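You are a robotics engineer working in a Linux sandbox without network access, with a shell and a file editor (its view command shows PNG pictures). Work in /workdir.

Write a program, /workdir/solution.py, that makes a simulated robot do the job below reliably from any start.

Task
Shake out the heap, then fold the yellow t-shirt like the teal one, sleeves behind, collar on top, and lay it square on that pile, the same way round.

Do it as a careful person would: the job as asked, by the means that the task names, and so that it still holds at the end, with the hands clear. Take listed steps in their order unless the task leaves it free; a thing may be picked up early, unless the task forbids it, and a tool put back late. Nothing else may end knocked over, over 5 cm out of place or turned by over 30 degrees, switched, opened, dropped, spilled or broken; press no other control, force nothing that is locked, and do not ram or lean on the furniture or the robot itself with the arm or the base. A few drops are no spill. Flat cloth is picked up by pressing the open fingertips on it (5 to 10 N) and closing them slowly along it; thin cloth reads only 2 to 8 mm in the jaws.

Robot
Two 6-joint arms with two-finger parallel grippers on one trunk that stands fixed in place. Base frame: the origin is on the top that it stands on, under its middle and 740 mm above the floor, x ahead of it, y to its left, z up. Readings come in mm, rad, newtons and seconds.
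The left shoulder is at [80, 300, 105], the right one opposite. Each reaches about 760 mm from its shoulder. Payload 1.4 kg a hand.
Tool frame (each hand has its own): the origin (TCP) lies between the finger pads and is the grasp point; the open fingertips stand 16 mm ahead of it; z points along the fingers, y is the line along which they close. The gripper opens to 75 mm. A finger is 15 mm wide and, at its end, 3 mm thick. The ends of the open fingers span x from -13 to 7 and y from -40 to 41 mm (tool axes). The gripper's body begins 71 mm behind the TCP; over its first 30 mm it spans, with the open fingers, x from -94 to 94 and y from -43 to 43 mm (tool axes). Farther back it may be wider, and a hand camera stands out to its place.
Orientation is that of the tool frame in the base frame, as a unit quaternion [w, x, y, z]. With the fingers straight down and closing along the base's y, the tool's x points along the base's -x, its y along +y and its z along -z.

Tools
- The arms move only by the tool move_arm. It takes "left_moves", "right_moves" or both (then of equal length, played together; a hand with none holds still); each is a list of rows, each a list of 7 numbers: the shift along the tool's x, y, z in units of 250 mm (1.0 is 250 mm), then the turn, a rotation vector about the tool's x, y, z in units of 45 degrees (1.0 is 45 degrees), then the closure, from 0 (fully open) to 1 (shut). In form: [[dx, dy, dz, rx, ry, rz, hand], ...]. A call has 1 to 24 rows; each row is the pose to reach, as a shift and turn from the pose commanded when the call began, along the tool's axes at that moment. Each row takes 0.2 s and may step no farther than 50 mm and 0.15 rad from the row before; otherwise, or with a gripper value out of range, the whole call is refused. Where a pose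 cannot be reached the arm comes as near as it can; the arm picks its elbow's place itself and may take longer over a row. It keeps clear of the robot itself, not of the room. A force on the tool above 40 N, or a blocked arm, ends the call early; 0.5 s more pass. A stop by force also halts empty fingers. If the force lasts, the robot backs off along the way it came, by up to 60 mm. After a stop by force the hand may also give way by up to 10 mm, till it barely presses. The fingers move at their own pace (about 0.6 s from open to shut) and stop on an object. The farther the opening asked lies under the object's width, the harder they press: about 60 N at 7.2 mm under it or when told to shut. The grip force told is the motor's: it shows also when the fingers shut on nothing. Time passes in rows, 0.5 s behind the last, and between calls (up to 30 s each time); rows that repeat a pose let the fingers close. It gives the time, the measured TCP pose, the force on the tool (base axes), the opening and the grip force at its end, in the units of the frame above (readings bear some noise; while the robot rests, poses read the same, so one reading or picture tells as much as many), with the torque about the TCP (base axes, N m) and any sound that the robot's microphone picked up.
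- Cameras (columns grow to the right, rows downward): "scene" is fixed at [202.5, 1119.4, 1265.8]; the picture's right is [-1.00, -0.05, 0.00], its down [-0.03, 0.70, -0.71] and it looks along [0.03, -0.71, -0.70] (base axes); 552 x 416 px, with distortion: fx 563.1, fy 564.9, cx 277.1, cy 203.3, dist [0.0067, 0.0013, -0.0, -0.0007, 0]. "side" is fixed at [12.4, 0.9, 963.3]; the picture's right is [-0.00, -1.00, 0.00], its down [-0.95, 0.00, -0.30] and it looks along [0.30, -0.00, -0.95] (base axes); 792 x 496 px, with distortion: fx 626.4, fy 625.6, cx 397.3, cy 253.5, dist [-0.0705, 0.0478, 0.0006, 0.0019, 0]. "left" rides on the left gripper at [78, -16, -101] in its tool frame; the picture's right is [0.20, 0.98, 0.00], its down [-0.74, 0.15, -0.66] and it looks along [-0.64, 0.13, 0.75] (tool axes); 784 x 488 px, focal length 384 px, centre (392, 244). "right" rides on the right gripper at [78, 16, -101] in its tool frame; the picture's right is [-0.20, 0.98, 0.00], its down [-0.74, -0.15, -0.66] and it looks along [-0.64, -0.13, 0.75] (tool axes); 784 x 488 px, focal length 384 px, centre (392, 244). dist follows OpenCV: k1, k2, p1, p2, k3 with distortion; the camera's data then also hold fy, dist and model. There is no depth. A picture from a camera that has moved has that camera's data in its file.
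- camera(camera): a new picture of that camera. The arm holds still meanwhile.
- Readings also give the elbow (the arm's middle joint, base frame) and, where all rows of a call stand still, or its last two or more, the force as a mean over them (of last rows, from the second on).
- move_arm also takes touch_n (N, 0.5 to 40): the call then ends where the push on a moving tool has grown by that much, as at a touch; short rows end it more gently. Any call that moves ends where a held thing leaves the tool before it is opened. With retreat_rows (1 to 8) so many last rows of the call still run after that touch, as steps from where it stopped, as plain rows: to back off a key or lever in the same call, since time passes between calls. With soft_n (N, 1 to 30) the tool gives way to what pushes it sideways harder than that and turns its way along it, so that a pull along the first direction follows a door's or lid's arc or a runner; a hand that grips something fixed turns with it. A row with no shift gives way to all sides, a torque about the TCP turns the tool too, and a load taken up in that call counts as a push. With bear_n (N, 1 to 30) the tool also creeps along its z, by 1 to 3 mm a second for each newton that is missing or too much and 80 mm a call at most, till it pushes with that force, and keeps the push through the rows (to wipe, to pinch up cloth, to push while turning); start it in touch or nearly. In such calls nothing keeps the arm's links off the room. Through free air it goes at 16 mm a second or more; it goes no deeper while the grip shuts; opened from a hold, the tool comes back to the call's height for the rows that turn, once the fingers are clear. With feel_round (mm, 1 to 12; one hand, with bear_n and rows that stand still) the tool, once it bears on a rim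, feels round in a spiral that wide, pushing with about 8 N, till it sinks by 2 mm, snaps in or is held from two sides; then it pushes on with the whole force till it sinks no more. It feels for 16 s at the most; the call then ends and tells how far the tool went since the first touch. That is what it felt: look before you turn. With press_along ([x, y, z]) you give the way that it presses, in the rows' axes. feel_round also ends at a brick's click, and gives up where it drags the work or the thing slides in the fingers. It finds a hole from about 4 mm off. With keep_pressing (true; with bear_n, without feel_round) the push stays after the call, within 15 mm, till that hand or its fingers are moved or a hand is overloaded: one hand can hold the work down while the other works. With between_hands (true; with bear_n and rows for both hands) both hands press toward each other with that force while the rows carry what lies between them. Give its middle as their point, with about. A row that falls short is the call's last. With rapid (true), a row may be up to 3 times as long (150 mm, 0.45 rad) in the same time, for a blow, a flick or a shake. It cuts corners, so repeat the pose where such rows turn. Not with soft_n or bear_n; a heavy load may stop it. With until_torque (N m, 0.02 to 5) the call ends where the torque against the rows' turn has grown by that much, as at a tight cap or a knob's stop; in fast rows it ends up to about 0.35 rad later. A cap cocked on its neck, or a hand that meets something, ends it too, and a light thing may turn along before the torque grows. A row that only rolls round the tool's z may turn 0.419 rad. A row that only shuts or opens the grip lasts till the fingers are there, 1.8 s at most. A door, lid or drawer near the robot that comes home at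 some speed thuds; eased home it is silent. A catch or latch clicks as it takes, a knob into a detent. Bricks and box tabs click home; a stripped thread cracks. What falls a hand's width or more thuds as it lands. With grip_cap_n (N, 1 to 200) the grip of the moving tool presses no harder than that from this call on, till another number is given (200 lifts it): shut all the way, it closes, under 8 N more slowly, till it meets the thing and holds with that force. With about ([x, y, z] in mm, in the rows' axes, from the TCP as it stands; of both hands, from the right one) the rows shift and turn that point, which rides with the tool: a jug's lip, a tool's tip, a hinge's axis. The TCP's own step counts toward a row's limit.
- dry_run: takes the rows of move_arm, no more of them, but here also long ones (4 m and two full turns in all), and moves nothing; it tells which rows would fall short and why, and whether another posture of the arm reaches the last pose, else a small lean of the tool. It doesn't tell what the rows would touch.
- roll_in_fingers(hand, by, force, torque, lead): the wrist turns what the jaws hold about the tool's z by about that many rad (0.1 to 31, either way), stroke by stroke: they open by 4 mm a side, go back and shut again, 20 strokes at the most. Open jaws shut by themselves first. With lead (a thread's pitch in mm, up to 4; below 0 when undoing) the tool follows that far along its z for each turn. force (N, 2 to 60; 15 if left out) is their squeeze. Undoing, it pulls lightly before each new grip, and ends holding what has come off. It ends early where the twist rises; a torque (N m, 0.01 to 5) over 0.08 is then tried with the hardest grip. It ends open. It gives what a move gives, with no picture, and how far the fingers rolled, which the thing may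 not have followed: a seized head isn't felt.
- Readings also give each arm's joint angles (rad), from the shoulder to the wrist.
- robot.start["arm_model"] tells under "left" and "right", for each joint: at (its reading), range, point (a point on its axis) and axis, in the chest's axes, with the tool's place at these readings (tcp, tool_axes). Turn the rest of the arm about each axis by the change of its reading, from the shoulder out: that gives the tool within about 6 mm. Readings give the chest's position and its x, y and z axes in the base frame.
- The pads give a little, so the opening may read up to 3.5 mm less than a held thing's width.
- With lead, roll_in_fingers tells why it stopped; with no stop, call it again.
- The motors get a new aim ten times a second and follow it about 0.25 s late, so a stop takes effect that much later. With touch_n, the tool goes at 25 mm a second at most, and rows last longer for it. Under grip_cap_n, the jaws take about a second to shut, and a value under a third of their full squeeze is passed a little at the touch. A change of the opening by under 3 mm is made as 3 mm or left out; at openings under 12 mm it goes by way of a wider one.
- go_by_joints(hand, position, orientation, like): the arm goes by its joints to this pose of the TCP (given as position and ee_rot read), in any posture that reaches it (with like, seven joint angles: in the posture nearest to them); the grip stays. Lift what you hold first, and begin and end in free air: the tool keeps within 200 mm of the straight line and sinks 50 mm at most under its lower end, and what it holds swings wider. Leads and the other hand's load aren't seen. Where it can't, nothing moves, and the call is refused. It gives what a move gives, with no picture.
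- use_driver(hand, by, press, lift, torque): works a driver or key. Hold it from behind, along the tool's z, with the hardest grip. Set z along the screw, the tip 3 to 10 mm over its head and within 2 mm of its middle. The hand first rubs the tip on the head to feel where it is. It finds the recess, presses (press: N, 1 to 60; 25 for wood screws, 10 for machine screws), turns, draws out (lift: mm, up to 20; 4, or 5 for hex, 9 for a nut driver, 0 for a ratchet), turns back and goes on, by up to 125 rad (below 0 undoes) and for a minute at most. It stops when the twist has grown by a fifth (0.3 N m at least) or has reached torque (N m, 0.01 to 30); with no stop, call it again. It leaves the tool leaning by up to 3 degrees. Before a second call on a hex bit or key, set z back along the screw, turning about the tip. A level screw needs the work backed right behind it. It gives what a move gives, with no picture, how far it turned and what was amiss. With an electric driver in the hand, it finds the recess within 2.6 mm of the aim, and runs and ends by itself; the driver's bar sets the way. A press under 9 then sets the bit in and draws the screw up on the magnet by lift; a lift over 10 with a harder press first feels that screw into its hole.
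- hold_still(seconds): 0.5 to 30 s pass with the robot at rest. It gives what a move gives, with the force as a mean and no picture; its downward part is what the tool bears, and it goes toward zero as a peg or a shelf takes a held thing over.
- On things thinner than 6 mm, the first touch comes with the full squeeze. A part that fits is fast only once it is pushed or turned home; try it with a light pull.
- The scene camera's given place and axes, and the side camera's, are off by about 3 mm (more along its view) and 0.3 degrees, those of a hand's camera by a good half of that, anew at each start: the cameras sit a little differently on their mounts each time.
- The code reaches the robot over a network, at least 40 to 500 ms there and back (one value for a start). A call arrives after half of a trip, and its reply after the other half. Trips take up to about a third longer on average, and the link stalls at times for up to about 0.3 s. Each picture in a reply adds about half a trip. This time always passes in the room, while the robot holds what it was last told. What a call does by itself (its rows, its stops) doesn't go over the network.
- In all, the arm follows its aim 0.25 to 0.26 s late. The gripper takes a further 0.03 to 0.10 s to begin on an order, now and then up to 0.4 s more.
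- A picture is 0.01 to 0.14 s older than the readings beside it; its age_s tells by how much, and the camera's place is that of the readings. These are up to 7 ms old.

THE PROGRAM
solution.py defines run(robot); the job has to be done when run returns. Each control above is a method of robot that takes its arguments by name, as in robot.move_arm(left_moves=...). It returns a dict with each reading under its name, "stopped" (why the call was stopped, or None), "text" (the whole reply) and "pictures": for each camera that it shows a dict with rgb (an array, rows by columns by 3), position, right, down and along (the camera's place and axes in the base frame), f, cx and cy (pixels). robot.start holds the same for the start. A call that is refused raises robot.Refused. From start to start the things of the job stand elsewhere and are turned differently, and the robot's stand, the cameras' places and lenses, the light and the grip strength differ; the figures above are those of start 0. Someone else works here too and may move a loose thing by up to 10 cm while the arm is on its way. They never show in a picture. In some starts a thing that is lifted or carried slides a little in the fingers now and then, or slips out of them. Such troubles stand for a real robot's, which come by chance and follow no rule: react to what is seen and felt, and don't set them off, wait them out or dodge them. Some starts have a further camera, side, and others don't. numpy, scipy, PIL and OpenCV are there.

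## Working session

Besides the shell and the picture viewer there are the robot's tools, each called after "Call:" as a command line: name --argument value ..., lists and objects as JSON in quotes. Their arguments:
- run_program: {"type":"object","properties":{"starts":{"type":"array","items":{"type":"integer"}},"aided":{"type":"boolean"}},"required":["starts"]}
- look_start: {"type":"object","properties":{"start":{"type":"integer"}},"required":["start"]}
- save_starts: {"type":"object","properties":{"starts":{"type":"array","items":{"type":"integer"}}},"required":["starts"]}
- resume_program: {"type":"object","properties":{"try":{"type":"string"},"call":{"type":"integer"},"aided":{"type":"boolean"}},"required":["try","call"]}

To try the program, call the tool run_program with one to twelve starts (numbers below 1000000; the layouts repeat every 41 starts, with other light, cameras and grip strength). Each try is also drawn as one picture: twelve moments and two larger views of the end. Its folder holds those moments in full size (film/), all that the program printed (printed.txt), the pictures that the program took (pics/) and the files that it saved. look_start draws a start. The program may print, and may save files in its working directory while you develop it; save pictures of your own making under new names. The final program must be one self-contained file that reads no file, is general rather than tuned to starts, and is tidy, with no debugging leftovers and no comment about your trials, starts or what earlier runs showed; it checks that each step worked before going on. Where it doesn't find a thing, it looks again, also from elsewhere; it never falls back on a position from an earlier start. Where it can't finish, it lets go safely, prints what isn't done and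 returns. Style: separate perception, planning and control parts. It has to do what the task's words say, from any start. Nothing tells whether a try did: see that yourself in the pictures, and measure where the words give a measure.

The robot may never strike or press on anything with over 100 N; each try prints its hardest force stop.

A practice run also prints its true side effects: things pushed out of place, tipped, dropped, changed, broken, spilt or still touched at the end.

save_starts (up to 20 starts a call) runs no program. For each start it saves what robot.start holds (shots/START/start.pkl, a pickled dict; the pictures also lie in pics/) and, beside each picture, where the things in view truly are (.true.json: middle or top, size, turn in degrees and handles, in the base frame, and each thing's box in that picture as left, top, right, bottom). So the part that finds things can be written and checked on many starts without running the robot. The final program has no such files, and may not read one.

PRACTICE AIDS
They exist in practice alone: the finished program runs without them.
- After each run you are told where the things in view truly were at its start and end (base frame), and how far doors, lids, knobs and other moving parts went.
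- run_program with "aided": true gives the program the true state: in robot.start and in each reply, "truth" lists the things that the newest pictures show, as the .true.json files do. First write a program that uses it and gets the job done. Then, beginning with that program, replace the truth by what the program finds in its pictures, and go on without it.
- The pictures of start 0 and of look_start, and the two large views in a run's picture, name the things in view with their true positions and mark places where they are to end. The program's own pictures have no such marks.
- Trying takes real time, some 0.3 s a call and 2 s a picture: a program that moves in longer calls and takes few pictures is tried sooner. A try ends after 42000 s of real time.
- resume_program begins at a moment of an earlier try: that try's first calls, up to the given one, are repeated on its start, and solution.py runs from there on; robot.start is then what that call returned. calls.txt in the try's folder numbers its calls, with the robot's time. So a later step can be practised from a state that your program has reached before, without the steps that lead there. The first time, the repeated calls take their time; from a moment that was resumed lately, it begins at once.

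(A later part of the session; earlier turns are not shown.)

```bash
cd /workdir && cat src/20_arms.py src/40_control.py
```

```text
# ----------------------------------------------------------------------------------------------
# Planning: the arms' kinematics
# ----------------------------------------------------------------------------------------------

OPEN, SHUT = 0.0, 1.0
FULL_GAP = 75.0
TIP_AHEAD = 16.0


def grip_for(gap):
    return float(np.clip(1 - gap / FULL_GAP, OPEN, SHUT))


def tool_axes(yaw, lean=0.0, toward=None):
    """Fingers down and closing across `yaw`; then their tips lean toward a heading (`yaw` if none)."""
    hinge = -left_of(direction(yaw if toward is None else toward))
    return turned(Rotation.from_euler("ZY", [yaw, np.pi]).as_matrix(), lean * at_height(hinge, 0.0))


def fingertip_drop(axes, gap):
    """How far the lowest corner of the fingertips lies under the TCP."""
    return float(np.abs(axes[2, :2]) @ [8.0, gap / 2] - TIP_AHEAD * axes[2, 2])


def yaw_of(axes):
    """The yaw that the tool has once it is stood upright."""
    hinge = np.cross(axes[:, 2], [0.0, 0.0, -1.0])
    upright = turned(axes, unit(hinge) * np.arctan2(np.linalg.norm(hinge), -axes[2, 2]))
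    return heading(-upright[:, 0])


def turn_between(a, b):
    """The rotation vector that takes the axes a to the axes b, in the base frame."""
    return Rotation.from_matrix(b @ a.T).as_rotvec()


def turned(axes, rotvec):
    return Rotation.from_rotvec(rotvec).as_matrix() @ axes


@dataclass
class Pose:
    position: np.ndarray
    axes: np.ndarray
    grip: float = OPEN

    @classmethod
    def of_tips(cls, tips, axes, grip=SHUT):
        """The pose that has the middle of the fingertips there."""
        return cls(np.asarray(tips, float) - TIP_AHEAD * axes[:, 2], axes, grip)

    def moved(self, shift):
        return replace(self, position=self.position + np.asarray(shift, float))


@dataclass
class Grasp:
    """A pose on the surface under the cloth, the way into the cloth, the yaw, and the yaw that would suit best."""

    pose: Pose
    inward: np.ndarray
    yaw: float = 0.0
    ideal_yaw: float = 0.0


@dataclass
class Waypoint:
    """Poses for one hand or both, and how to get there: in rows of `step` mm, or in so many rows."""

    poses: dict
    step: float = 48.0
    rows: int = 0
    swing: bool = False
    rapid: bool = False

    def raised(self, lifts):
        """The same waypoint with each hand higher by its lift."""
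        return replace(self, poses={hand: pose.moved([0, 0, lifts[hand]]) for hand, pose in self.poses.items()})


class Arm:
    """The kinematics of one arm, from the model that the robot gives."""

    JOINTS = [0, 1, 3, 4, 5, 6]
    LIMIT_MARGIN = np.array([0.1, 0.1, 0.1, 0.05, 0.3, 0.06])
    STRAIGHTEST_ELBOW = 0.62
    WIDEST_ROLL = deg(112)
    ABREAST_YAW = deg(102)

    def __init__(self, model, chest):
        self.rest = np.array(model["at"])[self.JOINTS]
        limits = np.array(model["range"])[self.JOINTS]
        self.low, self.high = limits[:, 0] + self.LIMIT_MARGIN, limits[:, 1] - self.LIMIT_MARGIN
        self.low[2] = self.STRAIGHTEST_ELBOW
        self.points = np.array(model["point"])[self.JOINTS] + chest
        self.axes = np.array([unit(a) for a in np.array(model["axis"])[self.JOINTS]])
        self.cross = [np.cross(np.eye(3), a) for a in self.axes]
        self.tcp = np.array(model["tcp"]) + chest
        self.tool = Rotation.from_matrix(np.array(model["tool_axes"]).T).as_matrix()
        self.foot = self.points[0, :2]

    def corrected(self, offsets, shift):
        """The arm whose joints stand so much beyond their readings; its tool's place at rest moves by `shift`."""
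        arm = copy(self)
        arm.rest = self.rest - offsets
        shift = shift + self.tcp - arm.forward(self.rest)[0]
        arm.points, arm.tcp = self.points + shift, self.tcp + shift
        return arm

    def motion_to(self, other, joints):
        """The turn and the shift that take this arm's tool to where another has it at the same readings."""
        (tcp, tool), (other_tcp, other_tool) = self.forward(joints)[:2], other.forward(joints)[:2]
        turn = other_tool @ tool.T
        return turn, other_tcp - turn @ tcp

    def pose_for(self, other, pose):
        """The pose that another arm has where this one comes nearest to the given pose."""
        joints, pose, _ = self.nearest(pose)
        turn, shift = self.motion_to(other, joints)
        return Pose(turn @ pose.position + shift, turn @ pose.axes, pose.grip)

    def forward(self, joints):
        """The TCP, the tool's axes, and a point and the axis of each joint."""
        rot, shift, points, axes = np.eye(3), np.zeros(3), [], []
        for point, axis, k, angle in zip(self.points, self.axes, self.cross, joints - self.rest):
            points.append(rot @ point + shift)
            axes.append(rot @ axis)
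            step = np.eye(3) + np.sin(angle) * k + (1 - np.cos(angle)) * k @ k
            shift = shift + rot @ (point - step @ point)
            rot = rot @ step
        return rot @ self.tcp + shift, rot @ self.tool, np.array(points), np.array(axes)

    def nearest(self, pose, seed=None):
        """The reachable pose nearest to this one; the position counts before the turn.

        Gives its joints, the pose, and by how much (mm, rad) it falls short.
        """
        joints, weight = np.clip(self._seed(pose) if seed is None else seed, self.low, self.high), 20.0
        for _ in range(40):
            tcp, tool, points, axes = self.forward(joints)
            error = np.r_[pose.position - tcp, weight * turn_between(tool, pose.axes)]
            jacobian = np.r_[np.cross(axes, tcp - points).T, weight * axes.T]
            free = np.ones(6, bool)
            while True:
                j = jacobian * free
                step = np.linalg.solve(j.T @ j + 40 * np.eye(6), j.T @ error)
                blocked = free & (((joints <= self.low) & (step < 0)) | ((joints >= self.high) & (step > 0)))
                if not blocked.any():
                    break
                free &= ~blocked
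            size = np.abs(step).max()
            if size < 1e-3:
                break
            joints = np.clip(joints + step * min(1.0, 0.3 / size), self.low, self.high)
        short = np.linalg.norm(error[:3]), np.linalg.norm(error[3:]) / weight
        if short[0] > 1.0 or short[1] > 0.005:
            pose = Pose(tcp if short[0] > 1.0 else pose.position, tool, pose.grip)
        return joints, pose, short

    def _seed(self, pose):
        """A posture with the arm swung toward the pose and the hand rolled toward it."""
        seed = self.rest.copy()
        bearing = self.bearing(pose.position)
        seed[0] += self.axes[0, 2] * bearing
        seed[5] += self.axes[5, 2] * wrap(yaw_of(pose.axes) - bearing)
        return seed

    def bearing(self, point):
        return heading(np.asarray(point[:2]) - self.foot)

    def distance(self, point):
        return float(np.linalg.norm(np.asarray(point[:2]) - self.foot))

    def pressing_depth(self, point):
        """How far under a surface the soft arm has to aim to press on it with 5 to 10 N."""
        return 0.033 * self.distance(point)

    def reaches(self, pose):
        shift, turn = self.nearest(pose)[2]
        return shift < 1.5 and turn < 0.02

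    def stance(self, position, yaw, grip=SHUT, least_lean=0.0):
        """The most upright pose there: the tool leans outward when far or high, inward near the arm's foot."""
        bearing = self.bearing(position)
        yaw = bearing + np.clip(yaw - bearing, -self.WIDEST_ROLL, self.WIDEST_ROLL)
        least = least_lean - 28.0 * np.clip((175.0 - self.distance(position)) / 70.0, 0.0, 1.0)
        return self.first_reached(Pose(np.array(position, float), tool_axes(yaw, deg(lean), bearing), grip)
                                  for lean in np.arange(least, 101.0, 5.0))

    def first_reached(self, poses):
        """The first of these poses that the arm reaches, else the one that it comes nearest to."""
        missed = []
        for pose in poses:
            shift, turn = self.nearest(pose)[2]
            if shift < 1.5 and turn < 0.02:
                return pose
            missed.append((shift + 60.0 * turn, pose))
        return min(missed, key=lambda miss: miss[0])[1]

    def abreast(self, side, tips, up, grip=SHUT):
        """A pose for hands that hold an edge side by side: the wrists lean apart, and back as far as needed."""
        axes = tool_axes(heading(up) - side * self.ABREAST_YAW, deg(28), heading(up) - side * np.pi / 2)
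        return self.first_reached(Pose.of_tips(tips, turned(axes, -lean * at_height(left_of(up), 0.0)), grip)
                                  for lean in deg(np.arange(0, 60, 3)))

    def grasp(self, point, inward, later=(), tilt=0.0, floor=0.0):
        """The best way to pinch at a point with jaws that close along `inward`, or None.

        The hand tilts by up to `tilt`, so that the outer finger is the lower one and gets under the cloth's edge.
        `later` holds the (place, turn) pairs that the hand has to get to afterwards.
        """
        bearing, line, options = self.bearing(point), heading(left_of(inward)), []
        for ideal in (bearing + wrap(line - bearing), bearing + wrap(line + np.pi - bearing)):
            twist = max([0.0] + [abs(ideal + turn - self.bearing(place)) - self.WIDEST_ROLL for place, turn in later])
            for skew, lean, slope in product(deg(np.arange(-60, 61, 7.5)), deg([0, 10, 20, 28, 35]),
                                             np.arange(tilt, -0.01, -deg(6))):
                roll = ideal + skew - bearing
                camera_on_foot = self.distance(point) < 175 and abs(roll) < deg(45)
                if abs(roll) <= self.WIDEST_ROLL and not camera_on_foot:
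                    cost = abs(skew) + 0.5 * lean + 0.1 * abs(roll) + 0.7 * twist + 1.5 * (tilt - slope)
                    options.append((cost, ideal + skew, lean * np.sign(np.cos(roll)), slope, ideal))
        for _, yaw, lean, slope, ideal in sorted(options)[:400]:
            hinge = direction(yaw) * np.sign(left_of(direction(yaw)) @ inward)
            pose = Pose(at_height(point, floor), turned(tool_axes(yaw, lean), slope * at_height(hinge, 0.0)))
            if all(self.reaches(pose.moved([0, 0, z])) for z in (40, 10)):
                return Grasp(pose, inward, yaw, ideal)
        return None


# ----------------------------------------------------------------------------------------------
# Control: moves
# ----------------------------------------------------------------------------------------------

class Line:
    """A move of the TCP, straight or swinging round the arm's foot; the tool turns as the joints would take it."""

    def __init__(self, arm, start, goal, swing=False):
        self.arm, self.start, self.swing = arm, start, swing
        self.first, reached, _ = arm.nearest(start)
        self.last, self.goal, _ = arm.nearest(goal)
        self.offset = turn_between(reached.axes, start.axes)
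        self.length = np.linalg.norm(self.goal.position - start.position)
        self.turn = np.linalg.norm(turn_between(start.axes, self.goal.axes))

    def at(self, part):
        if part >= 1:
            return self.goal
        ends, weights = (self.start.position, self.goal.position), (1 - part, part)
        position = np.dot(weights, ends)
        if self.swing:
            distance = np.dot(weights, [self.arm.distance(end) for end in ends])
            bearing = np.dot(weights, [self.arm.bearing(end) for end in ends])
            position[:2] = self.arm.foot + distance * direction(bearing)
        joints = np.dot(weights, (self.first, self.last))
        wanted = Pose(position, self.arm.forward(joints)[1], np.dot(weights, (self.start.grip, self.goal.grip)))
        pose = self.arm.nearest(wanted, joints)[1]
        return replace(pose, axes=turned(pose.axes, (1 - part) * self.offset))


class Body:
    """Both arms: turns paths in the base frame into rows.

    `models` are the arms as the robot reckons them, and `aims` their commanded poses; `arms` are the true ones.
    """

    ROWS_A_CALL = 24

    def __init__(self, robot):
        self.robot = robot
        self.reading = robot.start
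        chest = np.array(robot.start["chest position"])
        self.models = {hand: Arm(robot.start["arm_model"][hand], chest) for hand in HANDS}
        self.arms = dict(self.models)
        self.aims, self.exact = {}, {}
        for hand in HANDS:
            self._take_measured_pose(hand)

    def pose(self, hand):
        """Where the hand has truly been sent."""
        return self.models[hand].pose_for(self.arms[hand], self.aims[hand])

    def joints(self, hand):
        return np.array(self.reading[hand + "_joint angles"])[Arm.JOINTS]

    def height(self, hand):
        """How high the TCP truly is."""
        turn, shift = self.models[hand].motion_to(self.arms[hand], self.joints(hand))
        return (turn @ self.reading[hand + "_position"] + shift)[2]

    def gap(self, hand):
        return self.reading[hand + "_finger_gap"]

    def holds(self, hand):
        return self.aims[hand].grip == SHUT and self.gap(hand) > 0.6

    def picture(self, camera):
        picture = self.robot.camera(camera=camera)["pictures"][camera]
        if camera in HANDS:
            return camera_moved(picture, *self.models[camera].motion_to(self.arms[camera], self.joints(camera)))
        return picture

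    def _take_measured_pose(self, hand):
        w, x, y, z = self.reading[hand + "_ee_rot"]
        grip = SHUT if self.reading[hand + "_finger_force"] > 8 else grip_for(self.gap(hand))
        axes = Rotation.from_quat([x, y, z, w]).as_matrix()
        self.aims[hand], self.exact[hand] = Pose(np.array(self.reading[hand + "_position"]), axes, grip), False

    def jump(self, hand, pose):
        """Go through free air by the joints; this also makes the commanded pose known exactly."""
        joints, aim, _ = self.models[hand].nearest(self.arms[hand].pose_for(self.models[hand], pose))
        x, y, z, w = Rotation.from_matrix(aim.axes).as_quat()
        self.reading = self.robot.go_by_joints(
            hand=hand, position=aim.position.tolist(), orientation=[w, x, y, z],
            like=np.insert(joints, 2, 0.0).tolist())
        if self.reading["stopped"]:
            self._take_measured_pose(hand)
        else:
            self.aims[hand], self.exact[hand] = replace(aim, grip=self.aims[hand].grip), True

    def move(self, waypoints):
        """Go through the waypoints. Returns False if the move ended early."""
        for rapid, group in groupby(waypoints, key=lambda waypoint: waypoint.rapid):
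            rows = self._rows(list(group), rapid)
            while rows:
                count = self._rows_in_call(rows)
                if not self._play(rows[:count], rapid):
                    return False
                rows = rows[count:]
        return True

    def _rows(self, waypoints, rapid):
        hands = [hand for hand in HANDS if any(hand in waypoint.poses for waypoint in waypoints)]
        longest, widest = (148.0, 0.42) if rapid else (49.0, 0.14)
        rows, now = [], dict(self.aims)
        for waypoint in waypoints:
            goals = {h: self.arms[h].pose_for(self.models[h], pose) for h, pose in waypoint.poses.items()}
            lines = {h: Line(self.models[h], now[h], goals.get(h, now[h]), waypoint.swing) for h in hands}
            length = max(line.length for line in lines.values())
            count = int(np.ceil(max(waypoint.rows or length / waypoint.step, length / longest,
                                    max(line.turn for line in lines.values()) / widest, 1)))
            while True:
                part = [{h: line.at((k + 1) / count) for h, line in lines.items()} for k in range(count)]
                excess = max(max(np.linalg.norm(turn_between(a[h].axes, b[h].axes)) / widest,
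                                 np.linalg.norm(a[h].position - b[h].position) / longest)
                             for a, b in zip([now] + part, part) for h in hands)
                if excess <= 1:
                    break
                if count > 100:
                    raise GiveUp("an arm finds no smooth way to its next place")
                count = max(count + 1, int(count * min(excess, 2.0)))
            rows += part
            now.update(part[-1])
        return rows

    def _rows_in_call(self, rows):
        """A call takes a limited number of rows, and well under half a turn in all."""
        for count, row in enumerate(rows[:self.ROWS_A_CALL]):
            if any(np.linalg.norm(turn_between(self.aims[h].axes, pose.axes)) > 2.0 for h, pose in row.items()):
                return count
        return self.ROWS_A_CALL

    def _moves(self, rows):
        moves = {}
        for hand in rows[0]:
            start = self.aims[hand]
            moves[hand + "_moves"] = [
                np.r_[start.axes.T @ (row[hand].position - start.position) / 250.0,
                      start.axes.T @ turn_between(start.axes, row[hand].axes) / (np.pi / 4),
                      np.clip(row[hand].grip, OPEN, SHUT)].tolist() for row in rows]
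        return moves

    def _play(self, rows, rapid):
        self.reading = self.robot.move_arm(**self._moves(rows), **({"rapid": True} if rapid else {}))
        if self.reading["stopped"] or "out of reach" in self.reading["text"]:
            for hand in rows[0]:
                self._take_measured_pose(hand)
            return False
        self.aims.update(rows[-1])
        return all(np.linalg.norm(self.reading[h + "_position"] - aim.position) < 50 for h, aim in rows[-1].items())


# ----------------------------------------------------------------------------------------------
# Control: handling cloth
# ----------------------------------------------------------------------------------------------

class Hands:
    """Carries out plans: goes there, pinches, follows the path and lets go."""

    def __init__(self, body):
        self.body = body
        self.lifts = dict.fromkeys(HANDS, 0.0)

    def _resting(self, hand):
        pose = Pose(np.array([190.0, SIDE[hand] * 540.0, 230.0]), tool_axes(SIDE[hand] * deg(62), deg(30)))
        return replace(pose, grip=self.body.aims[hand].grip)

    def park(self):
        """Take both arms out of the view onto the middle of the table."""
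        poses = {hand: self._resting(hand) for hand in HANDS}
        self.body.move([Waypoint(poses, swing=True)])
        for hand in HANDS:
            if not self.body.exact[hand]:
                self.body.jump(hand, poses[hand])

    def uncover_pile(self):
        """Swing the left arm over the middle of the table, out of the view onto the pile."""
        pose = Pose(np.array([215.0, -110.0, 200.0]), tool_axes(deg(-69), deg(35)), self.body.aims["left"].grip)
        self.body.move([Waypoint({"right": self._resting("right")}, swing=True), Waypoint({"left": pose}, swing=True)])

    def survey(self, hand, poses):
        """The joints' readings and the picture of a hand's own camera at each of these poses."""
        views = []
        for pose in poses:
            self.body.move([Waypoint({hand: pose}, swing=True), Waypoint({hand: pose}, rows=2)])
            views.append((self.body.joints(hand), self.body.picture(hand)))
        return views

    def hover(self, plan):
        """Bring the open hands above their grasps."""
        grip = grip_for(plan.bite)
        way = [replace(w, poses={h: replace(pose, grip=grip) for h, pose in w.poses.items()}) for w in plan.approach]
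        above = {h: replace(grasp.pose.moved([0, 0, plan.hover]), grip=grip) for h, grasp in plan.grasps.items()}
        return self.body.move(way + [Waypoint(above, swing=not way)])

    def feel(self, poses):
        """Lower the fingertips till they press on a surface, and note how much higher than planned it reads."""
        depths = {h: -5.0 - self.body.arms[h].pressing_depth(pose.position) for h, pose in poses.items()}
        if not self.body.move([Waypoint(poses, rows=3).raised(dict.fromkeys(poses, 24.0)),
                               Waypoint(poses, rows=5).raised(depths)]):
            return False
        self.lifts.update({h: min(self.body.height(h) - pose.position[2], 15.0) for h, pose in poses.items()})
        return True

    def pinch(self, plan):
        """Pinch the cloth; a hand that gets too little of it tries again, harder and farther in."""
        empty = list(plan.grasps)
        for attempt in range(3):
            touch, way = self._pinch_way(plan, empty, attempt)
            if not (self.feel(touch) and self.move(way)):
                return False
            empty = [hand for hand in plan.grasps if self.body.gap(hand) < plan.least_gap]
            if not empty:
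                return True
        return False

    def _pinch_way(self, plan, hands, attempt):
        """Where the open fingertips touch, and how they press on the cloth, close slowly and lift a little."""
        def at(closed, drawn, height=0.0, press=1.0 + 0.3 * attempt):
            gap, poses = plan.bite * (1 - closed), {}
            for hand in hands:
                pose, inward = plan.grasps[hand].pose, plan.grasps[hand].inward
                depth = press * self.body.arms[hand].pressing_depth(pose.position) - height
                shift = at_height((7.0 * attempt + drawn * plan.draw) * inward, fingertip_drop(pose.axes, gap) - depth)
                poses[hand] = replace(pose.moved(shift), grip=grip_for(gap))
            return poses

        closing = [at(0, 0.15, -2), at(0.3, 0.45), at(0.6, 0.8, -2), at(1, 1), at(1, 1)]
        lifting = [at(1, 1, height) for height in (3, 7, 25)]
        return at(0, 0, press=0.0), [Waypoint(poses) for poses in closing + lifting]

    def move(self, way):
        """Go along a way whose heights count from the surface that was last felt."""
        return self.body.move([waypoint.raised(self.lifts) for waypoint in way])

    def move_or_rise(self, way):
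        """Go along a way that leaves the hands clear; if it ends early, they open and rise instead."""
        done = self.move(way)
        if not done:
            self.rise([hand for hand in HANDS if any(hand in waypoint.poses for waypoint in way)])
        return done

    def follow(self, path):
        """Go along a path; tells whether its hands still hold the cloth at the end."""
        return self.move(path) and all(self.body.holds(hand) for hand in path[-1].poses)

    def stroke(self, stroke):
        """Feel for the surface, unless the stroke begins beyond the table's end, go its way and rise."""
        hand, touch, up = stroke.hand, stroke.touch, [0, 0, 115 if stroke.glides else 80]
        self.lifts[hand] = 0.0
        if (self.body.move([Waypoint({hand: touch.moved(up)}, swing=True)])
                and (touch.position[0] > TABLE_END - 15.0 or self.feel({hand: touch}))):
            if stroke.glides:
                self._glide(stroke)
            else:
                self.move(stroke.way)
        self.body.move([Waypoint({hand: self.body.pose(hand).moved(up)})])

    def _glide(self, stroke):
        """Push and draw back. What the soft arm is too high or low at one waypoint is made up for at the next.

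        Fingertips that creep up the pile's side would leave its lower shirt behind, so the push ends there.
        """
        hand, extra = stroke.hand, 0.0
        for count, waypoint in enumerate(stroke.way):
            if not self.move([waypoint.raised({hand: extra})]):
                return
            height = self.body.height(hand) - self.lifts[hand]
            extra = np.clip(extra + 0.5 * (waypoint.poses[hand].position[2] - height), -10.0, 10.0)
            if count > 2 and height - stroke.touch.position[2] > 0.4 * PILE_HEIGHT:
                break
        back = unit(stroke.way[count - 1].poses[hand].position - waypoint.poses[hand].position)
        self.body.move([Waypoint({hand: self.body.pose(hand).moved(28.0 * back + [0, 0, 4])}, step=22.0)])

    def put_back(self, grasps):
        """Take what is still held back to where it lay, and let go."""
        held = {h: replace(grasps[h].pose.moved([0, 0, 40]), grip=SHUT) for h in grasps if self.body.holds(h)}
        self.rise([hand for hand in grasps if hand not in held])
        if held:
            self.body.move([Waypoint(held)])
            self.let_go({hand: -24.0 * grasps[hand].inward for hand in held})

    def let_go(self, away):
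        """Open a little and draw the fingers off the cloth, each hand by its shift; then open and rise."""
        def at(part, height, rows, extra=0.0):
            return Waypoint({h: replace(start[h].moved(at_height(part * np.asarray(shift), height)),
                                        grip=grip_for(gaps[h] + extra)) for h, shift in away.items()}, rows=rows)

        start, gaps = {h: self.body.pose(h) for h in away}, {h: self.body.gap(h) + 13.0 for h in away}
        if not self.body.move([at(0.1, 0, 1), at(0.2, 0, 1), at(1, 4, 3), at(1, 30, 1, 8), at(1, 75, 1, 16)]):
            self.rise(away)

    def rise(self, hands):
        """Open and go straight up."""
        for height in (4.0, 70.0) if hands else ():
            self.body.move([Waypoint({h: replace(self.body.pose(h).moved([0, 0, height]), grip=grip_for(45.0))
                                      for h in hands}, rows=3)])
```

```bash
cd /workdir && cat tmp/back.py; cat tmp/gl.py; cat dev/e24.py; cat dev/mk.sh; ls runs | tail -15; tail -30 runs/067_start26259/calls.txt | cut -c1-200
```

```text
"""the last N side pictures of a try, on the plane z"""
import sys,os; sys.path.insert(0,'/workdir/dev')
from util import *
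d=glob.glob('/workdir/runs/'+sys.argv[1])[0]; sl=eval('slice('+sys.argv[2]+')'); res=float(sys.argv[3]); ims=[]
xr,yr=eval(sys.argv[5]) if len(sys.argv)>5 else ((60,560),(20,700))
for f in sorted(glob.glob(d+'/pics/*_side.png'))[sl]:
    im=ortho(loadpic(f),z=30,xr=xr,yr=yr,res=res).copy(); cv2.putText(im,os.path.basename(f)[:3],(2,12),0,0.45,(255,0,255),1,cv2.LINE_AA); ims.append(im)
save('/workdir/tmp/a.png',tile(ims,int(sys.argv[4])))
import glob,re,sys,numpy as np
for d in sorted(glob.glob('runs/'+sys.argv[1])):
    L=open(d+'/log.txt').read().split('\n'); off=None; cur=None; felt=False
    for l in L:
        if l.startswith('STROKE push'):
            if cur: print(cur,'?')
            cur=None; m=re.findall(r"-?\d+",l); st=[int(x) for x in m[:6]]; felt=False
        if l.startswith('feel'): felt=True
        if l.startswith('GLIDE'):
            ahead=abs(st[3]-st[0])>abs(st[4]-st[1])
            if ahead==(sys.argv[2]=='a'): cur=f"{d[-3:]} {st[:2]}>{st[3]-st[0]},{st[4]-st[1]} {'felt' if felt else 'BLIND'} "+l[6:]
        if l.startswith('TRUE') and 'teal' in l and 'red' in l:
            T={t[0]:t for t in eval(l[5:])}; o=np.subtract(T['red'][1],T['teal'][1])
            if cur: print(cur,'| red',off.astype(int).tolist(),o.astype(int).tolist()); cur=None
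            off=o
def _do(job):
    job.calibrate(); job.pile=job.home=job.find_pile()
    job.shift_pile(job.shifting.draw, job.shifting.working_place(job.home)); log('FETCHED',_pb(job.pile),_pb(job.home))
    job.return_pile(); a=job.body.arms['left']; q=np.minimum(job.pile.middle,(400,520)); job.hands.survey('left',[a.stance(at_height(q,165.0),a.bearing(q),OPEN)]); log('TRUE',_teal(job))
Job.do=_do
Job.wind_up=lambda s: None
#!/bin/bash
cd /workdir; cat src/*.py dev/hook.py "$@" > solution.py; python3 -m py_compile solution.py; date
066_start179
066_start182
066_start184
067_start104982
067_start13137
067_start1651
067_start209
067_start209943
067_start26259
067_start3294
067_start418
067_start419865
067_start52501
067_start6576
067_start829
260 553.9 s move_arm
261 555.2 s move_arm
262 559.5 s move_arm
263 559.6 s camera
264 564.2 s move_arm
265 565.5 s move_arm
266 565.6 s camera
267 569.5 s move_arm
268 570.9 s move_arm
269 573.1 s move_arm
270 574.0 s move_arm
271 574.8 s move_arm
272 575.9 s move_arm
273 577.0 s move_arm
274 578.0 s move_arm
275 579.1 s move_arm
276 580.1 s move_arm
277 581.4 s move_arm
278 585.8 s move_arm
279 586.0 s camera
280 590.5 s move_arm
281 591.8 s move_arm
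282 591.9 s camera
283 596.8 s move_arm
284 598.0 s move_arm
285 598.1 s camera
286 602.7 s move_arm
287 603.9 s move_arm
288 604.0 s camera
289 605.0 s move_arm
```

```bash
cd /workdir && cat dev/v4.py dev/g1.py dev/p2.py
```

```text
def _final(job):
    if job.home is not None:
        a=job.body.arms['left']; q=np.minimum(job.pile.middle,(400,520)); job.hands.survey('left',[a.stance(at_height(q,165.0),a.bearing(q),OPEN)]); log('TRUE',_teal(job)); job.hands.park()
_do=Job.do
def _d(job):
    try: _do(job)
    except Exception: log(traceback.format_exc()); raise
    _final(job)
Job.do=_d
_gl=Hands._glide
def _glide(self, stroke):
    hand=stroke.hand; out=[]; mv=self.body.move
    def m(w):
        ok=mv(w); out.append(f"{self.body.height(hand)-self.lifts[hand]-stroke.touch.position[2]:.0f}/{self.body.reading[hand+'_ft_force'][2]:.0f}"); return ok
    self.body.move=m; _gl(self,stroke); del self.body.move
    log('GLIDE',hand[0],round(float(self.lifts[hand])),'lean',round(np.degrees(np.arccos(min(1,-stroke.touch.axes[2,2])))),f'{len(out)-1} of {len(stroke.way)}',*out)
Hands._glide=_glide
_wrap(Stacking,'press',lambda s,o,p: log('PLAN press'))
```

```bash
cd /workdir && python3 tmp/back.py 067_start26259 "-24,None,2" 1.8 4
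```

```text
(no output)
```

View /workdir/tmp/a.png

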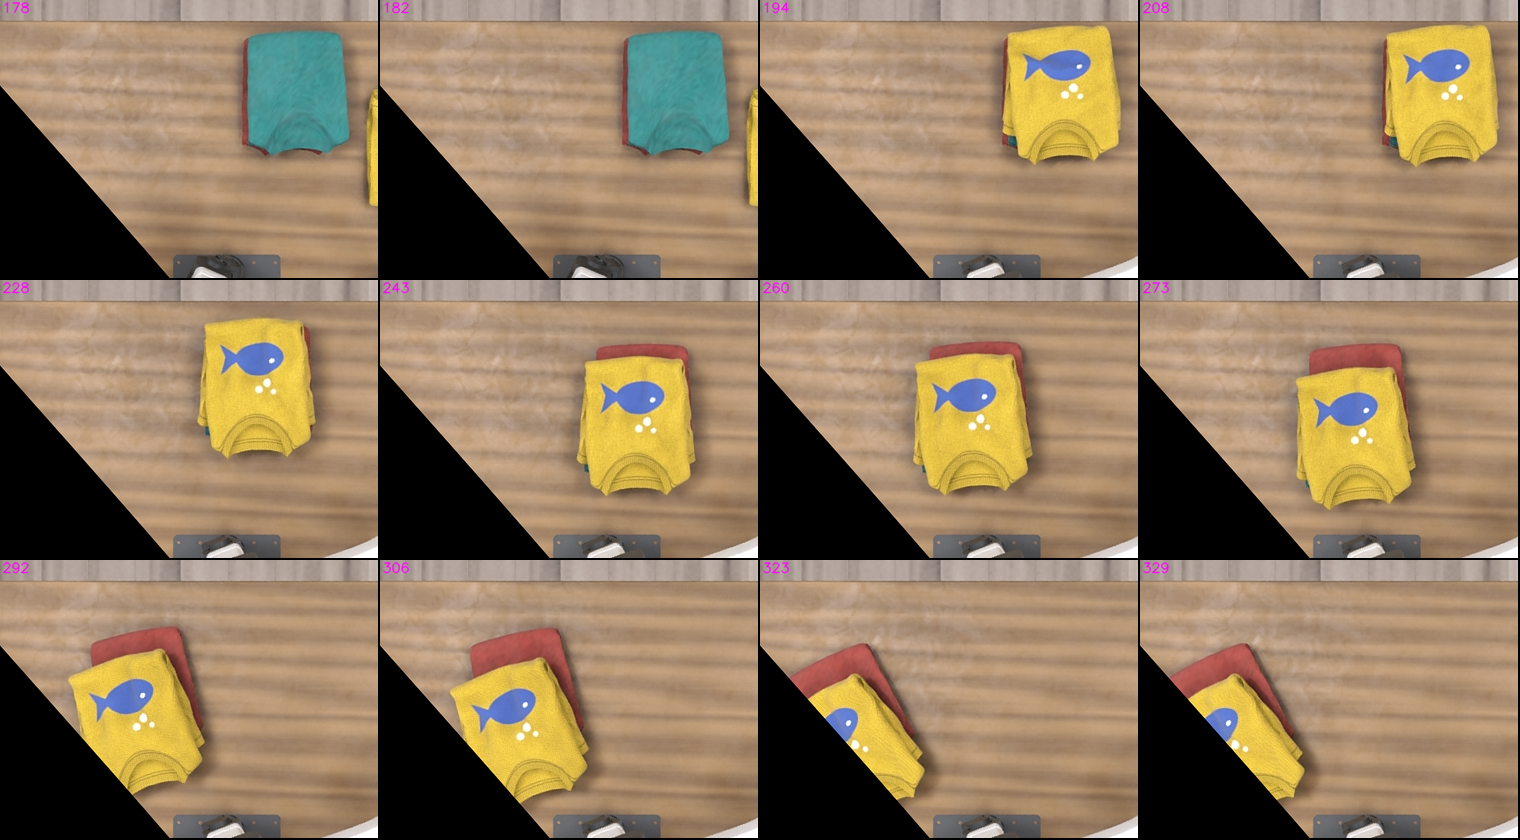

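```bash
cd /workdir && python3 tmp/gl.py "06[3-6]*" a | cut -c1-220; sed -n 1,200p dev/hook.py
```

```text
168 [354, 271]>-53,-4 felt l 2 lean 0 5 of 5 15/-0 3/0 10/1 12/0 11/0 19/-1 | red [-4, -6] [-5, -7]
172 [359, 273]>-65,-6 felt l -1 lean 0 6 of 6 11/-2 5/0 11/1 11/1 12/1 11/-0 18/-1 | red [-1, -7] [-1, -8]
172 [324, 403]>-22,8 felt l -1 lean 8 4 of 4 11/-0 5/1 10/0 10/0 20/-1 | red [-2, -14] [-2, -15]
173 [373, 273]>-57,-4 BLIND l 0 lean 0 5 of 5 15/-0 2/0 10/0 10/0 11/0 20/-0 | red [1, -6] [0, -7]
175 [366, 270]>-61,-5 BLIND l 0 lean 0 6 of 6 14/-1 1/0 11/0 13/2 15/3 16/3 17/0 | red [-1, -7] [2, -9]
178 [361, 270]>-99,-7 felt l -4 lean 0 7 of 7 14/0 3/0 8/1 11/1 11/0 12/0 11/-0 17/-1 | red [-2, -7] [-3, -8]
178 [270, 536]>-77,12 felt l -3 lean 8 6 of 6 13/-2 6/-0 11/1 9/0 11/0 11/1 18/-0 | red [-3, -3] [-3, -2]
180 [364, 277]>-30,-2 felt l -1 lean 0 4 of 4 13/-1 3/0 9/1 11/1 21/-1 | red [0, -7] [0, -7]
181 [362, 275]>-103,-7 felt l -3 lean 0 7 of 7 12/-1 2/1 11/0 11/-1 13/-0 13/0 13/1 18/-0 | red [-1, -8] [-2, -7]
181 [294, 535]>-75,20 felt l -2 lean 8 6 of 6 11/-0 3/0 10/-0 11/0 12/-1 13/-1 20/-1 | red [-2, -6] [-3, -7]
186 [383, 282]>-34,0 BLIND l 0 lean 0 5 of 5 13/1 3/1 9/1 11/1 14/0 21/-0 | red [-1, -7] [-1, -5]
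187 [359, 272]>-98,-7 felt l -1 lean 0 7 of 7 15/-0 3/0 8/1 10/-0 12/1 12/0 12/-0 19/-0 | red [-2, -7] [-3, -8]
187 [289, 554]>-49,12 felt l 0 lean 8 5 of 5 14/-1 4/0 7/-0 10/0 11/0 20/-0 | red [-2, -4] [-3, -4]
188 [352, 269]>-81,-5 felt l -4 lean 0 6 of 6 13/-1 3/1 11/0 11/1 12/1 11/1 18/-0 | red [0, -7] [-3, -8]
189 [363, 259]>-98,-5 felt l -1 lean 0 7 of 7 13/-2 3/1 9/1 11/-0 11/0 12/1 12/1 19/-0 | red [-2, -9] [-1, -8]
197 [366, 245]>-107,-2 BLIND l 0 lean 0 7 of 7 15/-1 4/1 9/0 10/1 11/1 13/-0 12/1 18/-1 | red [-2, -3] [-3, -4]
197 [243, 519]>-29,-3 felt l 0 lean 8 4 of 4 14/-0 3/0 9/1 10/1 19/-1 | red [-6, -10] [-5, -10]
141 [346, 275]>-88,-4 felt l -2 lean 8 5 of 6 14/-1 5/0 13/0 16/1 17/3 21/-0 | red [-1, -15] [2, -15]
141 [296, 270]>-35,-2 felt l -4 lean 8 5 of 5 11/-2 10/0 13/-0 13/1 14/2 20/-1 | red [2, -15] [1, -15]
142 [353, 266]>-63,-2 felt l -5 lean 0 6 of 6 13/0 6/1 12/0 15/0 14/-0 13/2 21/-0 | red [3, -2] [3, -2]
144 [338, 268]>-57,-3 felt l -3 lean 8 4 of 5 7/-1 11/0 15/1 17/4 22/-1 | red [-1, -6] [-1, -8]
144 [318, 265]>-34,-4 felt l -4 lean 8 5 of 5 13/-1 6/-1 10/-0 13/0 12/0 21/-2 | red [-1, -8] [-2, -7]
144 [310, 394]>-24,5 felt l -4 lean 8 4 of 4 14/-1 9/-2 12/0 10/-0 19/-0 | red [-1, -7] [-1, -7]
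145 [398, 284]>-58,5 BLIND l 0 lean 4 5 of 5 16/-1 4/1 12/1 17/2 17/2 22/-1 | red [-3, -3] [17, -6]
145 [353, 322]>-15,-1 felt l -4 lean 0 4 of 4 15/-1 7/1 11/1 14/1 22/-1 | red [14, -12] [13, -11]
147 [356, 244]>-89,-3 felt l -2 lean 0 6 of 6 17/-0 4/0 11/1 14/2 14/1 14/1 19/-1 | red [0, -11] [0, -11]
147 [319, 406]>-28,9 felt l -2 lean 8 4 of 4 10/-1 10/1 12/0 14/0 22/-1 | red [-3, -13] [-3, -14]
149 [377, 280]>-24,-1 BLIND l 0 lean 4 4 of 4 19/-1 3/-1 13/0 15/1 23/-1 | red [1, -7] [2, -8]
150 [397, 251]>-24,1 BLIND l 0 lean 4 4 of 4 17/-1 3/1 10/0 14/0 25/-1 | red [-1, -8] [-1, -7]
152 [360, 241]>-84,-4 felt l 0 lean 0 5 of 6 14/-2 5/0 14/1 17/2 18/4 20/-1 | red [0, -5] [1, -7]
152 [305, 278]>-33,-3 felt l 0 lean 8 5 of 5 14/-1 7/1 13/2 13/1 13/1 20/-1 | red [1, -6] [1, -7]
152 [259, 410]>-15,-2 felt l 0 lean 8 4 of 4 12/-1 10/0 15/0 12/1 19/-1 | red [2, -17] [2, -19]
153 [364, 244]>-50,-2 felt l 1 lean 0 4 of 5 2/-2 13/-0 15/0 18/2 24/-1 | red [2, -7] [3, -7]
153 [345, 242]>-30,-1 felt l 1 lean 0 5 of 5 15/-1 5/-0 13/1 15/2 15/1 22/-0 | red [3, -7] [2, -7]
153 [344, 376]>-24,4 felt l 1 lean 0 4 of 4 16/-0 6/1 13/1 14/2 22/0 | red [0, -8] [0, -8]
154 [383, 279]>-18,0 BLIND l 0 lean 4 4 of 4 20/0 3/1 11/-0 13/1 22/-1 | red [-1, -4] [-1, -3]
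154 [373, 413]>-16,0 BLIND l 0 lean 4 4 of 4 19/-1 3/1 12/1 14/0 23/-1 | red [-2, -7] [-1, -7]
155 [360, 272]>-68,-5 felt l -1 lean 0 6 of 6 11/-1 7/1 14/2 13/0 13/0 14/0 22/-1 | red [1, -6] [-1, -7]
156 [373, 279]>-113,-6 BLIND l 0 lean 0 7 of 7 17/-1 7/1 11/1 12/2 13/1 14/-0 13/0 20/-0 | red [-1, -7] [-1, -7]
156 [241, 557]>-36,-5 felt l 3 lean 8 5 of 5 14/-0 7/1 11/0 14/1 13/1 22/-1 | red [-3, -12] [-4, -12]
157 [364, 278]>-105,-7 felt l -3 lean 0 7 of 7 16/-1 3/-0 12/1 15/1 15/1 14/0 13/1 19/0 | red [-3, -8] [-3, -8]
157 [294, 543]>-55,11 felt l -2 lean 8 5 of 5 16/-0 3/0 11/0 14/1 15/1 22/-0 | red [-4, -4] [-3, -5]
158 [371, 241]>-114,-3 BLIND l 0 lean 4 6 of 7 18/-1 3/-1 13/2 15/2 17/2 18/3 17/1 | red [0, -5] [5, -9]
158 [290, 283]>-33,-2 felt l -3 lean 8 5 of 5 10/-2 12/0 15/2 16/2 17/3 18/-0 | red [4, -9] [4, -10]
158 [285, 501]>-73,9 felt l -3 lean 8 6 of 6 11/0 9/-0 14/1 14/0 14/1 14/1 20/-1 | red [5, -5] [5, -5]
159 [375, 278]>-46,1 BLIND l 0 lean 7 5 of 5 17/-2 5/2 12/-0 16/1 18/3 20/-1 | red [-2, -8] [5, -8]
160 [373, 241]>-110,-3 BLIND l 0 lean 0 6 of 7 19/-0 2/1 12/1 15/1 16/4 17/2 20/-0 | red [-1, -3] [2, -6]
160 [283, 275]>-18,-2 felt l -3 lean 8 4 of 4 9/-1 11/1 13/0 13/1 19/-0 | red [3, -7] [3, -7]
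161 [407, 252]>-25,2 BLIND l 0 lean 7 4 of 4 16/-1 3/1 13/1 16/1 23/-2 | red [-2, -3] [4, -4]
162 [356, 272]>-41,-2 felt l 0 lean 0 5 of 5 13/-1 5/-1 13/0 15/1 16/2 22/-0 | red [0, -7] [0, -7]
163 [369, 278]>-111,-5 BLIND l 0 lean 0 5 of 7 17/-1 3/1 13/-0 15/2 17/1 20/-1 | red [-1, -10] [1, -10]
163 [324, 275]>-65,-4 felt l -3 lean 8 6 of 6 12/-1 8/0 13/-0 14/1 14/1 14/1 20/-0 | red [1, -10] [3, -10]
163 [271, 486]>-39,2 felt l -2 lean 8 5 of 5 12/-1 9/0 12/0 14/0 14/0 21/-0 | red [2, -7] [1, -6]
164 [356, 269]>-85,-1 felt l 4 lean 0 4 of 6 13/-0 8/0 15/1 17/1 23/-1 | red [-2, -5] [2, -5]
164 [337, 268]>-67,-1 felt l 4 lean 0 6 of 6 12/-1 9/0 12/0 14/1 14/1 14/0 21/-1 | red [2, -5] [2, -4]
164 [279, 413]>-22,-2 felt l 3 lean 8 4 of 4 13/-1 4/-0 11/1 14/1 21/-0 | red [0, -10] [0, -10]
165 [346, 274]>-29,0 felt l -2 lean 0 4 of 4 17/0 4/-1 12/0 13/2 20/-1 | red [-1, -1] [-2, -2]
165 [352, 386]>-21,7 felt l -1 lean 8 4 of 4 7/-1 12/0 14/1 17/2 22/-1 | red [-2, -6] [-1, -6]
166 [374, 245]>-94,-3 BLIND l 0 lean 4 6 of 7 18/-1 2/0 12/2 15/0 16/2 17/2 20/-0 | red [-2, -7] [3, -8]
166 [314, 242]>-35,0 felt l -1 lean 8 4 of 5 5/-2 12/0 15/2 17/3 24/-1 | red [3, -8] [3, -8]
166 [302, 241]>-24,0 felt l -1 lean 8 4 of 4 13/-1 7/-0 13/-0 13/1 22/-0 | red [3, -8] [4, -6]
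166 [285, 318]>-19,0 felt l -1 lean 8 4 of 4 10/0 11/-1 13/2 16/3 21/-0 | red [3, -6] [4, -6]
166 [275, 426]>-18,-1 felt l -1 lean 8 4 of 4 10/-1 10/1 13/1 13/1 22/-1 | red [1, -9] [2, -8]
167 [366, 242]>-82,-2 felt l -3 lean 4 5 of 6 13/-1 8/0 14/0 16/2 17/2 20/-1 | red [1, -3] [3, -5]
167 [308, 281]>-23,-3 felt l -3 lean 8 4 of 4 13/0 8/0 13/2 13/1 22/-1 | red [2, -8] [1, -8]
169 [356, 274]>-98,-2 felt l -2 lean 0 7 of 7 16/-1 5/0 12/0 13/0 13/0 15/-0 14/0 20/-0 | red [-3, -4] [-2, -5]
169 [244, 516]>-28,-4 felt l -1 lean 8 4 of 4 11/-1 8/1 13/1 14/1 21/-0 | red [-5, -12] [-5, -13]
170 [356, 270]>-17,-1 felt l -1 lean 0 4 of 4 17/-1 4/0 12/0 15/1 23/-1 | red [-1, -7] [0, -7]
170 [344, 372]>-15,0 felt l -2 lean 0 4 of 4 15/1 6/-0 12/0 15/1 21/-2 | red [-2, -9] [-1, -9]
171 [364, 270]>-33,-1 felt l -2 lean 0 5 of 5 15/-0 3/-0 12/1 14/0 14/0 22/0 | red [2, -6] [1, -6]
174 [407, 257]>-23,2 BLIND l 0 lean 13 4 of 4 15/-1 1/0 13/0 18/1 25/-2 | red [-2, -4] [7, -5]
176 [348, 266]>-44,1 felt l -2 lean 0 5 of 5 12/-2 8/1 12/0 13/0 16/1 22/-2 | red [2, -8] [2, -6]
177 [410, 251]>-54,5 BLIND l 0 lean 13 4 of 5 16/-2 5/0 13/2 18/1 23/-1 | red [-3, -12] [6, -13]
177 [386, 257]>-33,4 BLIND l 0 lean 10 4 of 5 18/-0 2/1 14/1 18/2 22/-2 | red [6, -13] [7, -12]
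177 [375, 260]>-24,4 BLIND l 0 lean 7 4 of 4 17/1 4/0 13/-0 18/2 22/-1 | red [7, -12] [6, -11]
177 [356, 320]>-19,-2 felt l -1 lean 0 4 of 4 9/0 10/-0 15/2 18/2 22/-0 | red [8, -21] [8, -21]
179 [369, 246]>-62,-2 BLIND l 0 lean 0 6 of 6 19/-0 2/-1 12/2 15/2 16/2 17/3 18/-1 | red [1, -7] [4, -10]
179 [316, 320]>-15,-2 felt l -4 lean 8 4 of 4 12/-1 7/1 13/1 14/0 23/-1 | red [3, -14] [3, -13]
182 [372, 243]>-115,-3 BLIND l 0 lean 0 6 of 7 18/-0 4/0 10/1 11/0 14/1 17/1 23/-1 | red [-1, -3] [0, -4]
182 [291, 242]>-33,-1 felt l -2 lean 8 5 of 5 12/-1 9/0 13/1 12/0 14/0 21/-0 | red [0, -4] [0, -4]
182 [268, 523]>-51,6 felt l -2 lean 8 5 of 5 12/-0 9/-0 13/0 13/0 14/1 20/-0 | red [-2, -1] [-1, -2]
184 [370, 272]>-113,-5 BLIND l 0 lean 0 6 of 7 16/-1 3/-1 13/2 16/1 17/2 18/2 17/0 | red [-4, -7] [1, -9]
184 [297, 265]>-39,-2 felt l -1 lean 8 5 of 5 9/-1 11/0 14/1 16/2 18/3 20/-0 | red [1, -9] [2, -9]
184 [301, 503]>-48,13 felt l -1 lean 8 5 of 5 16/-1 7/0 12/0 16/2 19/3 17/-0 | red [1, -9] [0, -9]

import os, time, json, pickle, sys, traceback
_LOG=open('log.txt','a')
def log(*a):
    print(*[np.round(x,1).tolist() if isinstance(x,np.ndarray) else (round(x,2) if isinstance(x,float) else x) for x in a],file=_LOG,flush=True)
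START=int(''.join(c for c in os.getcwd().split('start')[-1].split('_')[0] if c.isdigit()) or 0)
class Spy:
    def __init__(s,r):
        s._r=r; s.start=r.start; s.Refused=r.Refused; s.n=0; s.truth=None; s.t0=time.time(); s._truth(r.start)
    def _truth(s,out):
        for t in out.get('truth') or []:
            if 'yellow' in t['name']: s.truth=t
    def __getattr__(s,name):
        f=getattr(s._r,name)
        def g(**kw):
            t=time.time()
            try: out=f(**kw)
            except Exception as e:
                log('REFUSED',name,str(e)[:300]); raise
            s.n+=1; s._truth(out)
            if name=='camera':
                T=s.truth or {}
                log(f"#{s.n} t={out.get('time')} cam {kw['camera']} open={T.get('lies_open')} top={T.get('top_z')} own={T.get('own_corners')} neck={T.get('neck')}".replace('.0,',',').replace('.0]',']'))
            elif name!='dry_run':
                hs=[h for h in HANDS if h+'_moves' in kw or kw.get('hand')==h]
                log(f"#{s.n} t={out['time']} real {time.time()-t:.0f} {name} n={len(kw.get(hs[0]+'_moves',[])) if hs else 0}",*[f"| {h[0]} {np.round(out[h+'_position']).astype(int).tolist()} gap {out[h+'_finger_gap']}/{out[h+'_finger_force']:.0f} F {np.round(out[h+'_ft_force']).astype(int).tolist()}" for h in hs],out['stopped'] or '',*[l for l in out['text'].split('\n') if (':' not in l[:60] and not l.startswith('stopped') or 'sound' in l or 'short' in l) and 'joints allow' not in l])
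            return out
        return g
def keep(name,rgb): cv2.imwrite(name+'.png',np.ascontiguousarray(rgb[...,::-1]))
D=np.radians
def _wrap(cls,name,after):
    f=getattr(cls,name)
    def g(self,*a,**k):
        out=f(self,*a,**k); after(self,out,*a); return out
    setattr(cls,name,g)
def _box(b): return None if b is None else f"mid {np.round(b.middle).tolist()} up {np.degrees(heading(b.up)):.0f} L {b.length:.0f} W {b.width:.0f} over {b.overhang:.0f}"
_names={id(Cut.BODY):'BODY',id(Cut.RIGHT_SIDE):'RIGHT',id(Cut.HEM):'HEM',id(Cut.TOP):'TOP',id(Cut.FOLDED):'FOLDED'}
_wrap(Matcher,'fit',lambda s,p,part,*a: log('fit',_names.get(id(part)),p.score,p.origin,round(np.degrees(heading(p.up)))))
def _widths(c,b):
    U=(c.rim.points-b.middle)@b.up/b.length+0.5; V=(c.rim.points-b.middle)@b.across
    return [int(np.ptp(V[abs(U-u)<0.04])) for u in (0.12,0.3,0.5,0.7,0.85) if (abs(U-u)<0.04).any()]
_wrap(Cloth,'box',lambda s,b,*a: log('box',_box(b),_widths(s,b)))
_wrap(Cloth,'folded_box',lambda s,b,*a: log('pile',_box(b)))
_wrap(Cloth,'has_moved',lambda s,m,*a: m and log('MOVED'))
_wrap(Hands,'hover',lambda s,ok,p: log('PLAN',p.name,ok,{h:(np.round(g.pose.position[:2]).tolist(),round(np.degrees(yaw_of(g.pose.axes))),round(np.degrees(np.arccos(min(1,-g.pose.axes[2,2]))))) for h,g in p.grasps.items()}))
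_wrap(Hands,'pinch',lambda s,ok,p,*a: log('pinch',ok,[s.body.gap(h) for h in p.grasps]))
_wrap(Hands,'follow',lambda s,ok,p,*a: log('follow',ok,[s.body.gap(h) for h in p[-1].poses]))
_look=Job.look
def _logged_look(self,*a):
    c=_look(self,*a); log('LOOK'); return c
Job.look=_logged_look
_run=run
def run(robot):
    try: _run(Spy(robot))
    except Exception: log(traceback.format_exc()); raise
_init=Job.__init__
def _init2(self,robot):
    _init(self,robot)
    if robot.start['time']: self.cameras=['side','scene']
Job.__init__=_init2
def _profile(c,p):
    U=(c.points-p.origin)@p.up; V=(c.points-p.origin)@p.across
    log('profile',p.origin,round(np.degrees(heading(p.up))),[(int(V[abs(U-u)<8].max()),int(V[abs(U-u)<8].min())) for u in (30,130,230,310,380) if (abs(U-u)<8).any()])
_refine=Matcher.refine
def _r(self,placing,part,stiffness=None):
    if stiffness is not None: return _refine(self,placing,part,stiffness)
    p=_refine(self,placing,part); _profile(self.rim,p); return p
Matcher.refine=_r
PICS=set(); _cur=[None]
_wrap(Hands,'hover',lambda s,ok,p: _cur.__setitem__(0,p.name))
_wrap(Hands,'feel',lambda s,ok,p: log('feel',ok,{h[0]:round(float(s.lifts[h]),1) for h in p}))
_wrap(Calibration,'_refined',lambda s,o,e,step: step==s.FINE and log('CAL',round(float(o[1]),2),np.round(np.r_[np.degrees(o[0][:6]),o[0][6:]],2).tolist(),'at',np.round(s.model.rest,3).tolist()))
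def _pb(b): return (round(b.middle[0]),round(b.middle[1]),round(np.degrees(heading(-b.up))))
def _teal(job):
    T=getattr(job.body.robot,'_last',[])
    return [(t['name'].split()[1],np.round(t['centre'][:2]).tolist(),round(t['yaw']-90)) for t in T if 'folded' in t['name']]
_t=Spy._truth
def _tr(s,out):
    _t(s,out)
    if out.get('truth'): s._last=out['truth']
Spy._truth=_tr
_wrap(Job,'look_left',lambda s,c,col,*a: (log('LOOK' if col is is_yellow else 'PILE'),log('TRUE',_teal(s))))
_wrap(Cloth,'strays_from',lambda s,o,p: (log('STRAYS',float(o),'pile',_pb(p),'edges',np.round(s.box(p.up).offsets(p)))))
for _n in ('draw','push'): _wrap(Shifting,_n,lambda s,w,p,g,_n=_n: log('STROKE',_n,'from',_pb(p),'to',w and (w.hand[0],)+_pb(w.place),'goal',_pb(g)))
_wrap(Stacking,'pat',lambda s,o,p: log('PLAN pat'))
_wrap(Job,'stack',lambda s,ok,*a: log('RES',ok))
_wrap(Job,'return_pile',lambda s,ok,*a: log('BACK',ok,_box(s.pile),_box(s.home)))

Box.offsets=lambda s,o: np.array([(s.middle-o.middle)@a+g*(u-t)/2 for g in (1,-1) for a,u,t in ((o.up,s.length,o.length),(o.across,s.width,o.width))])
```

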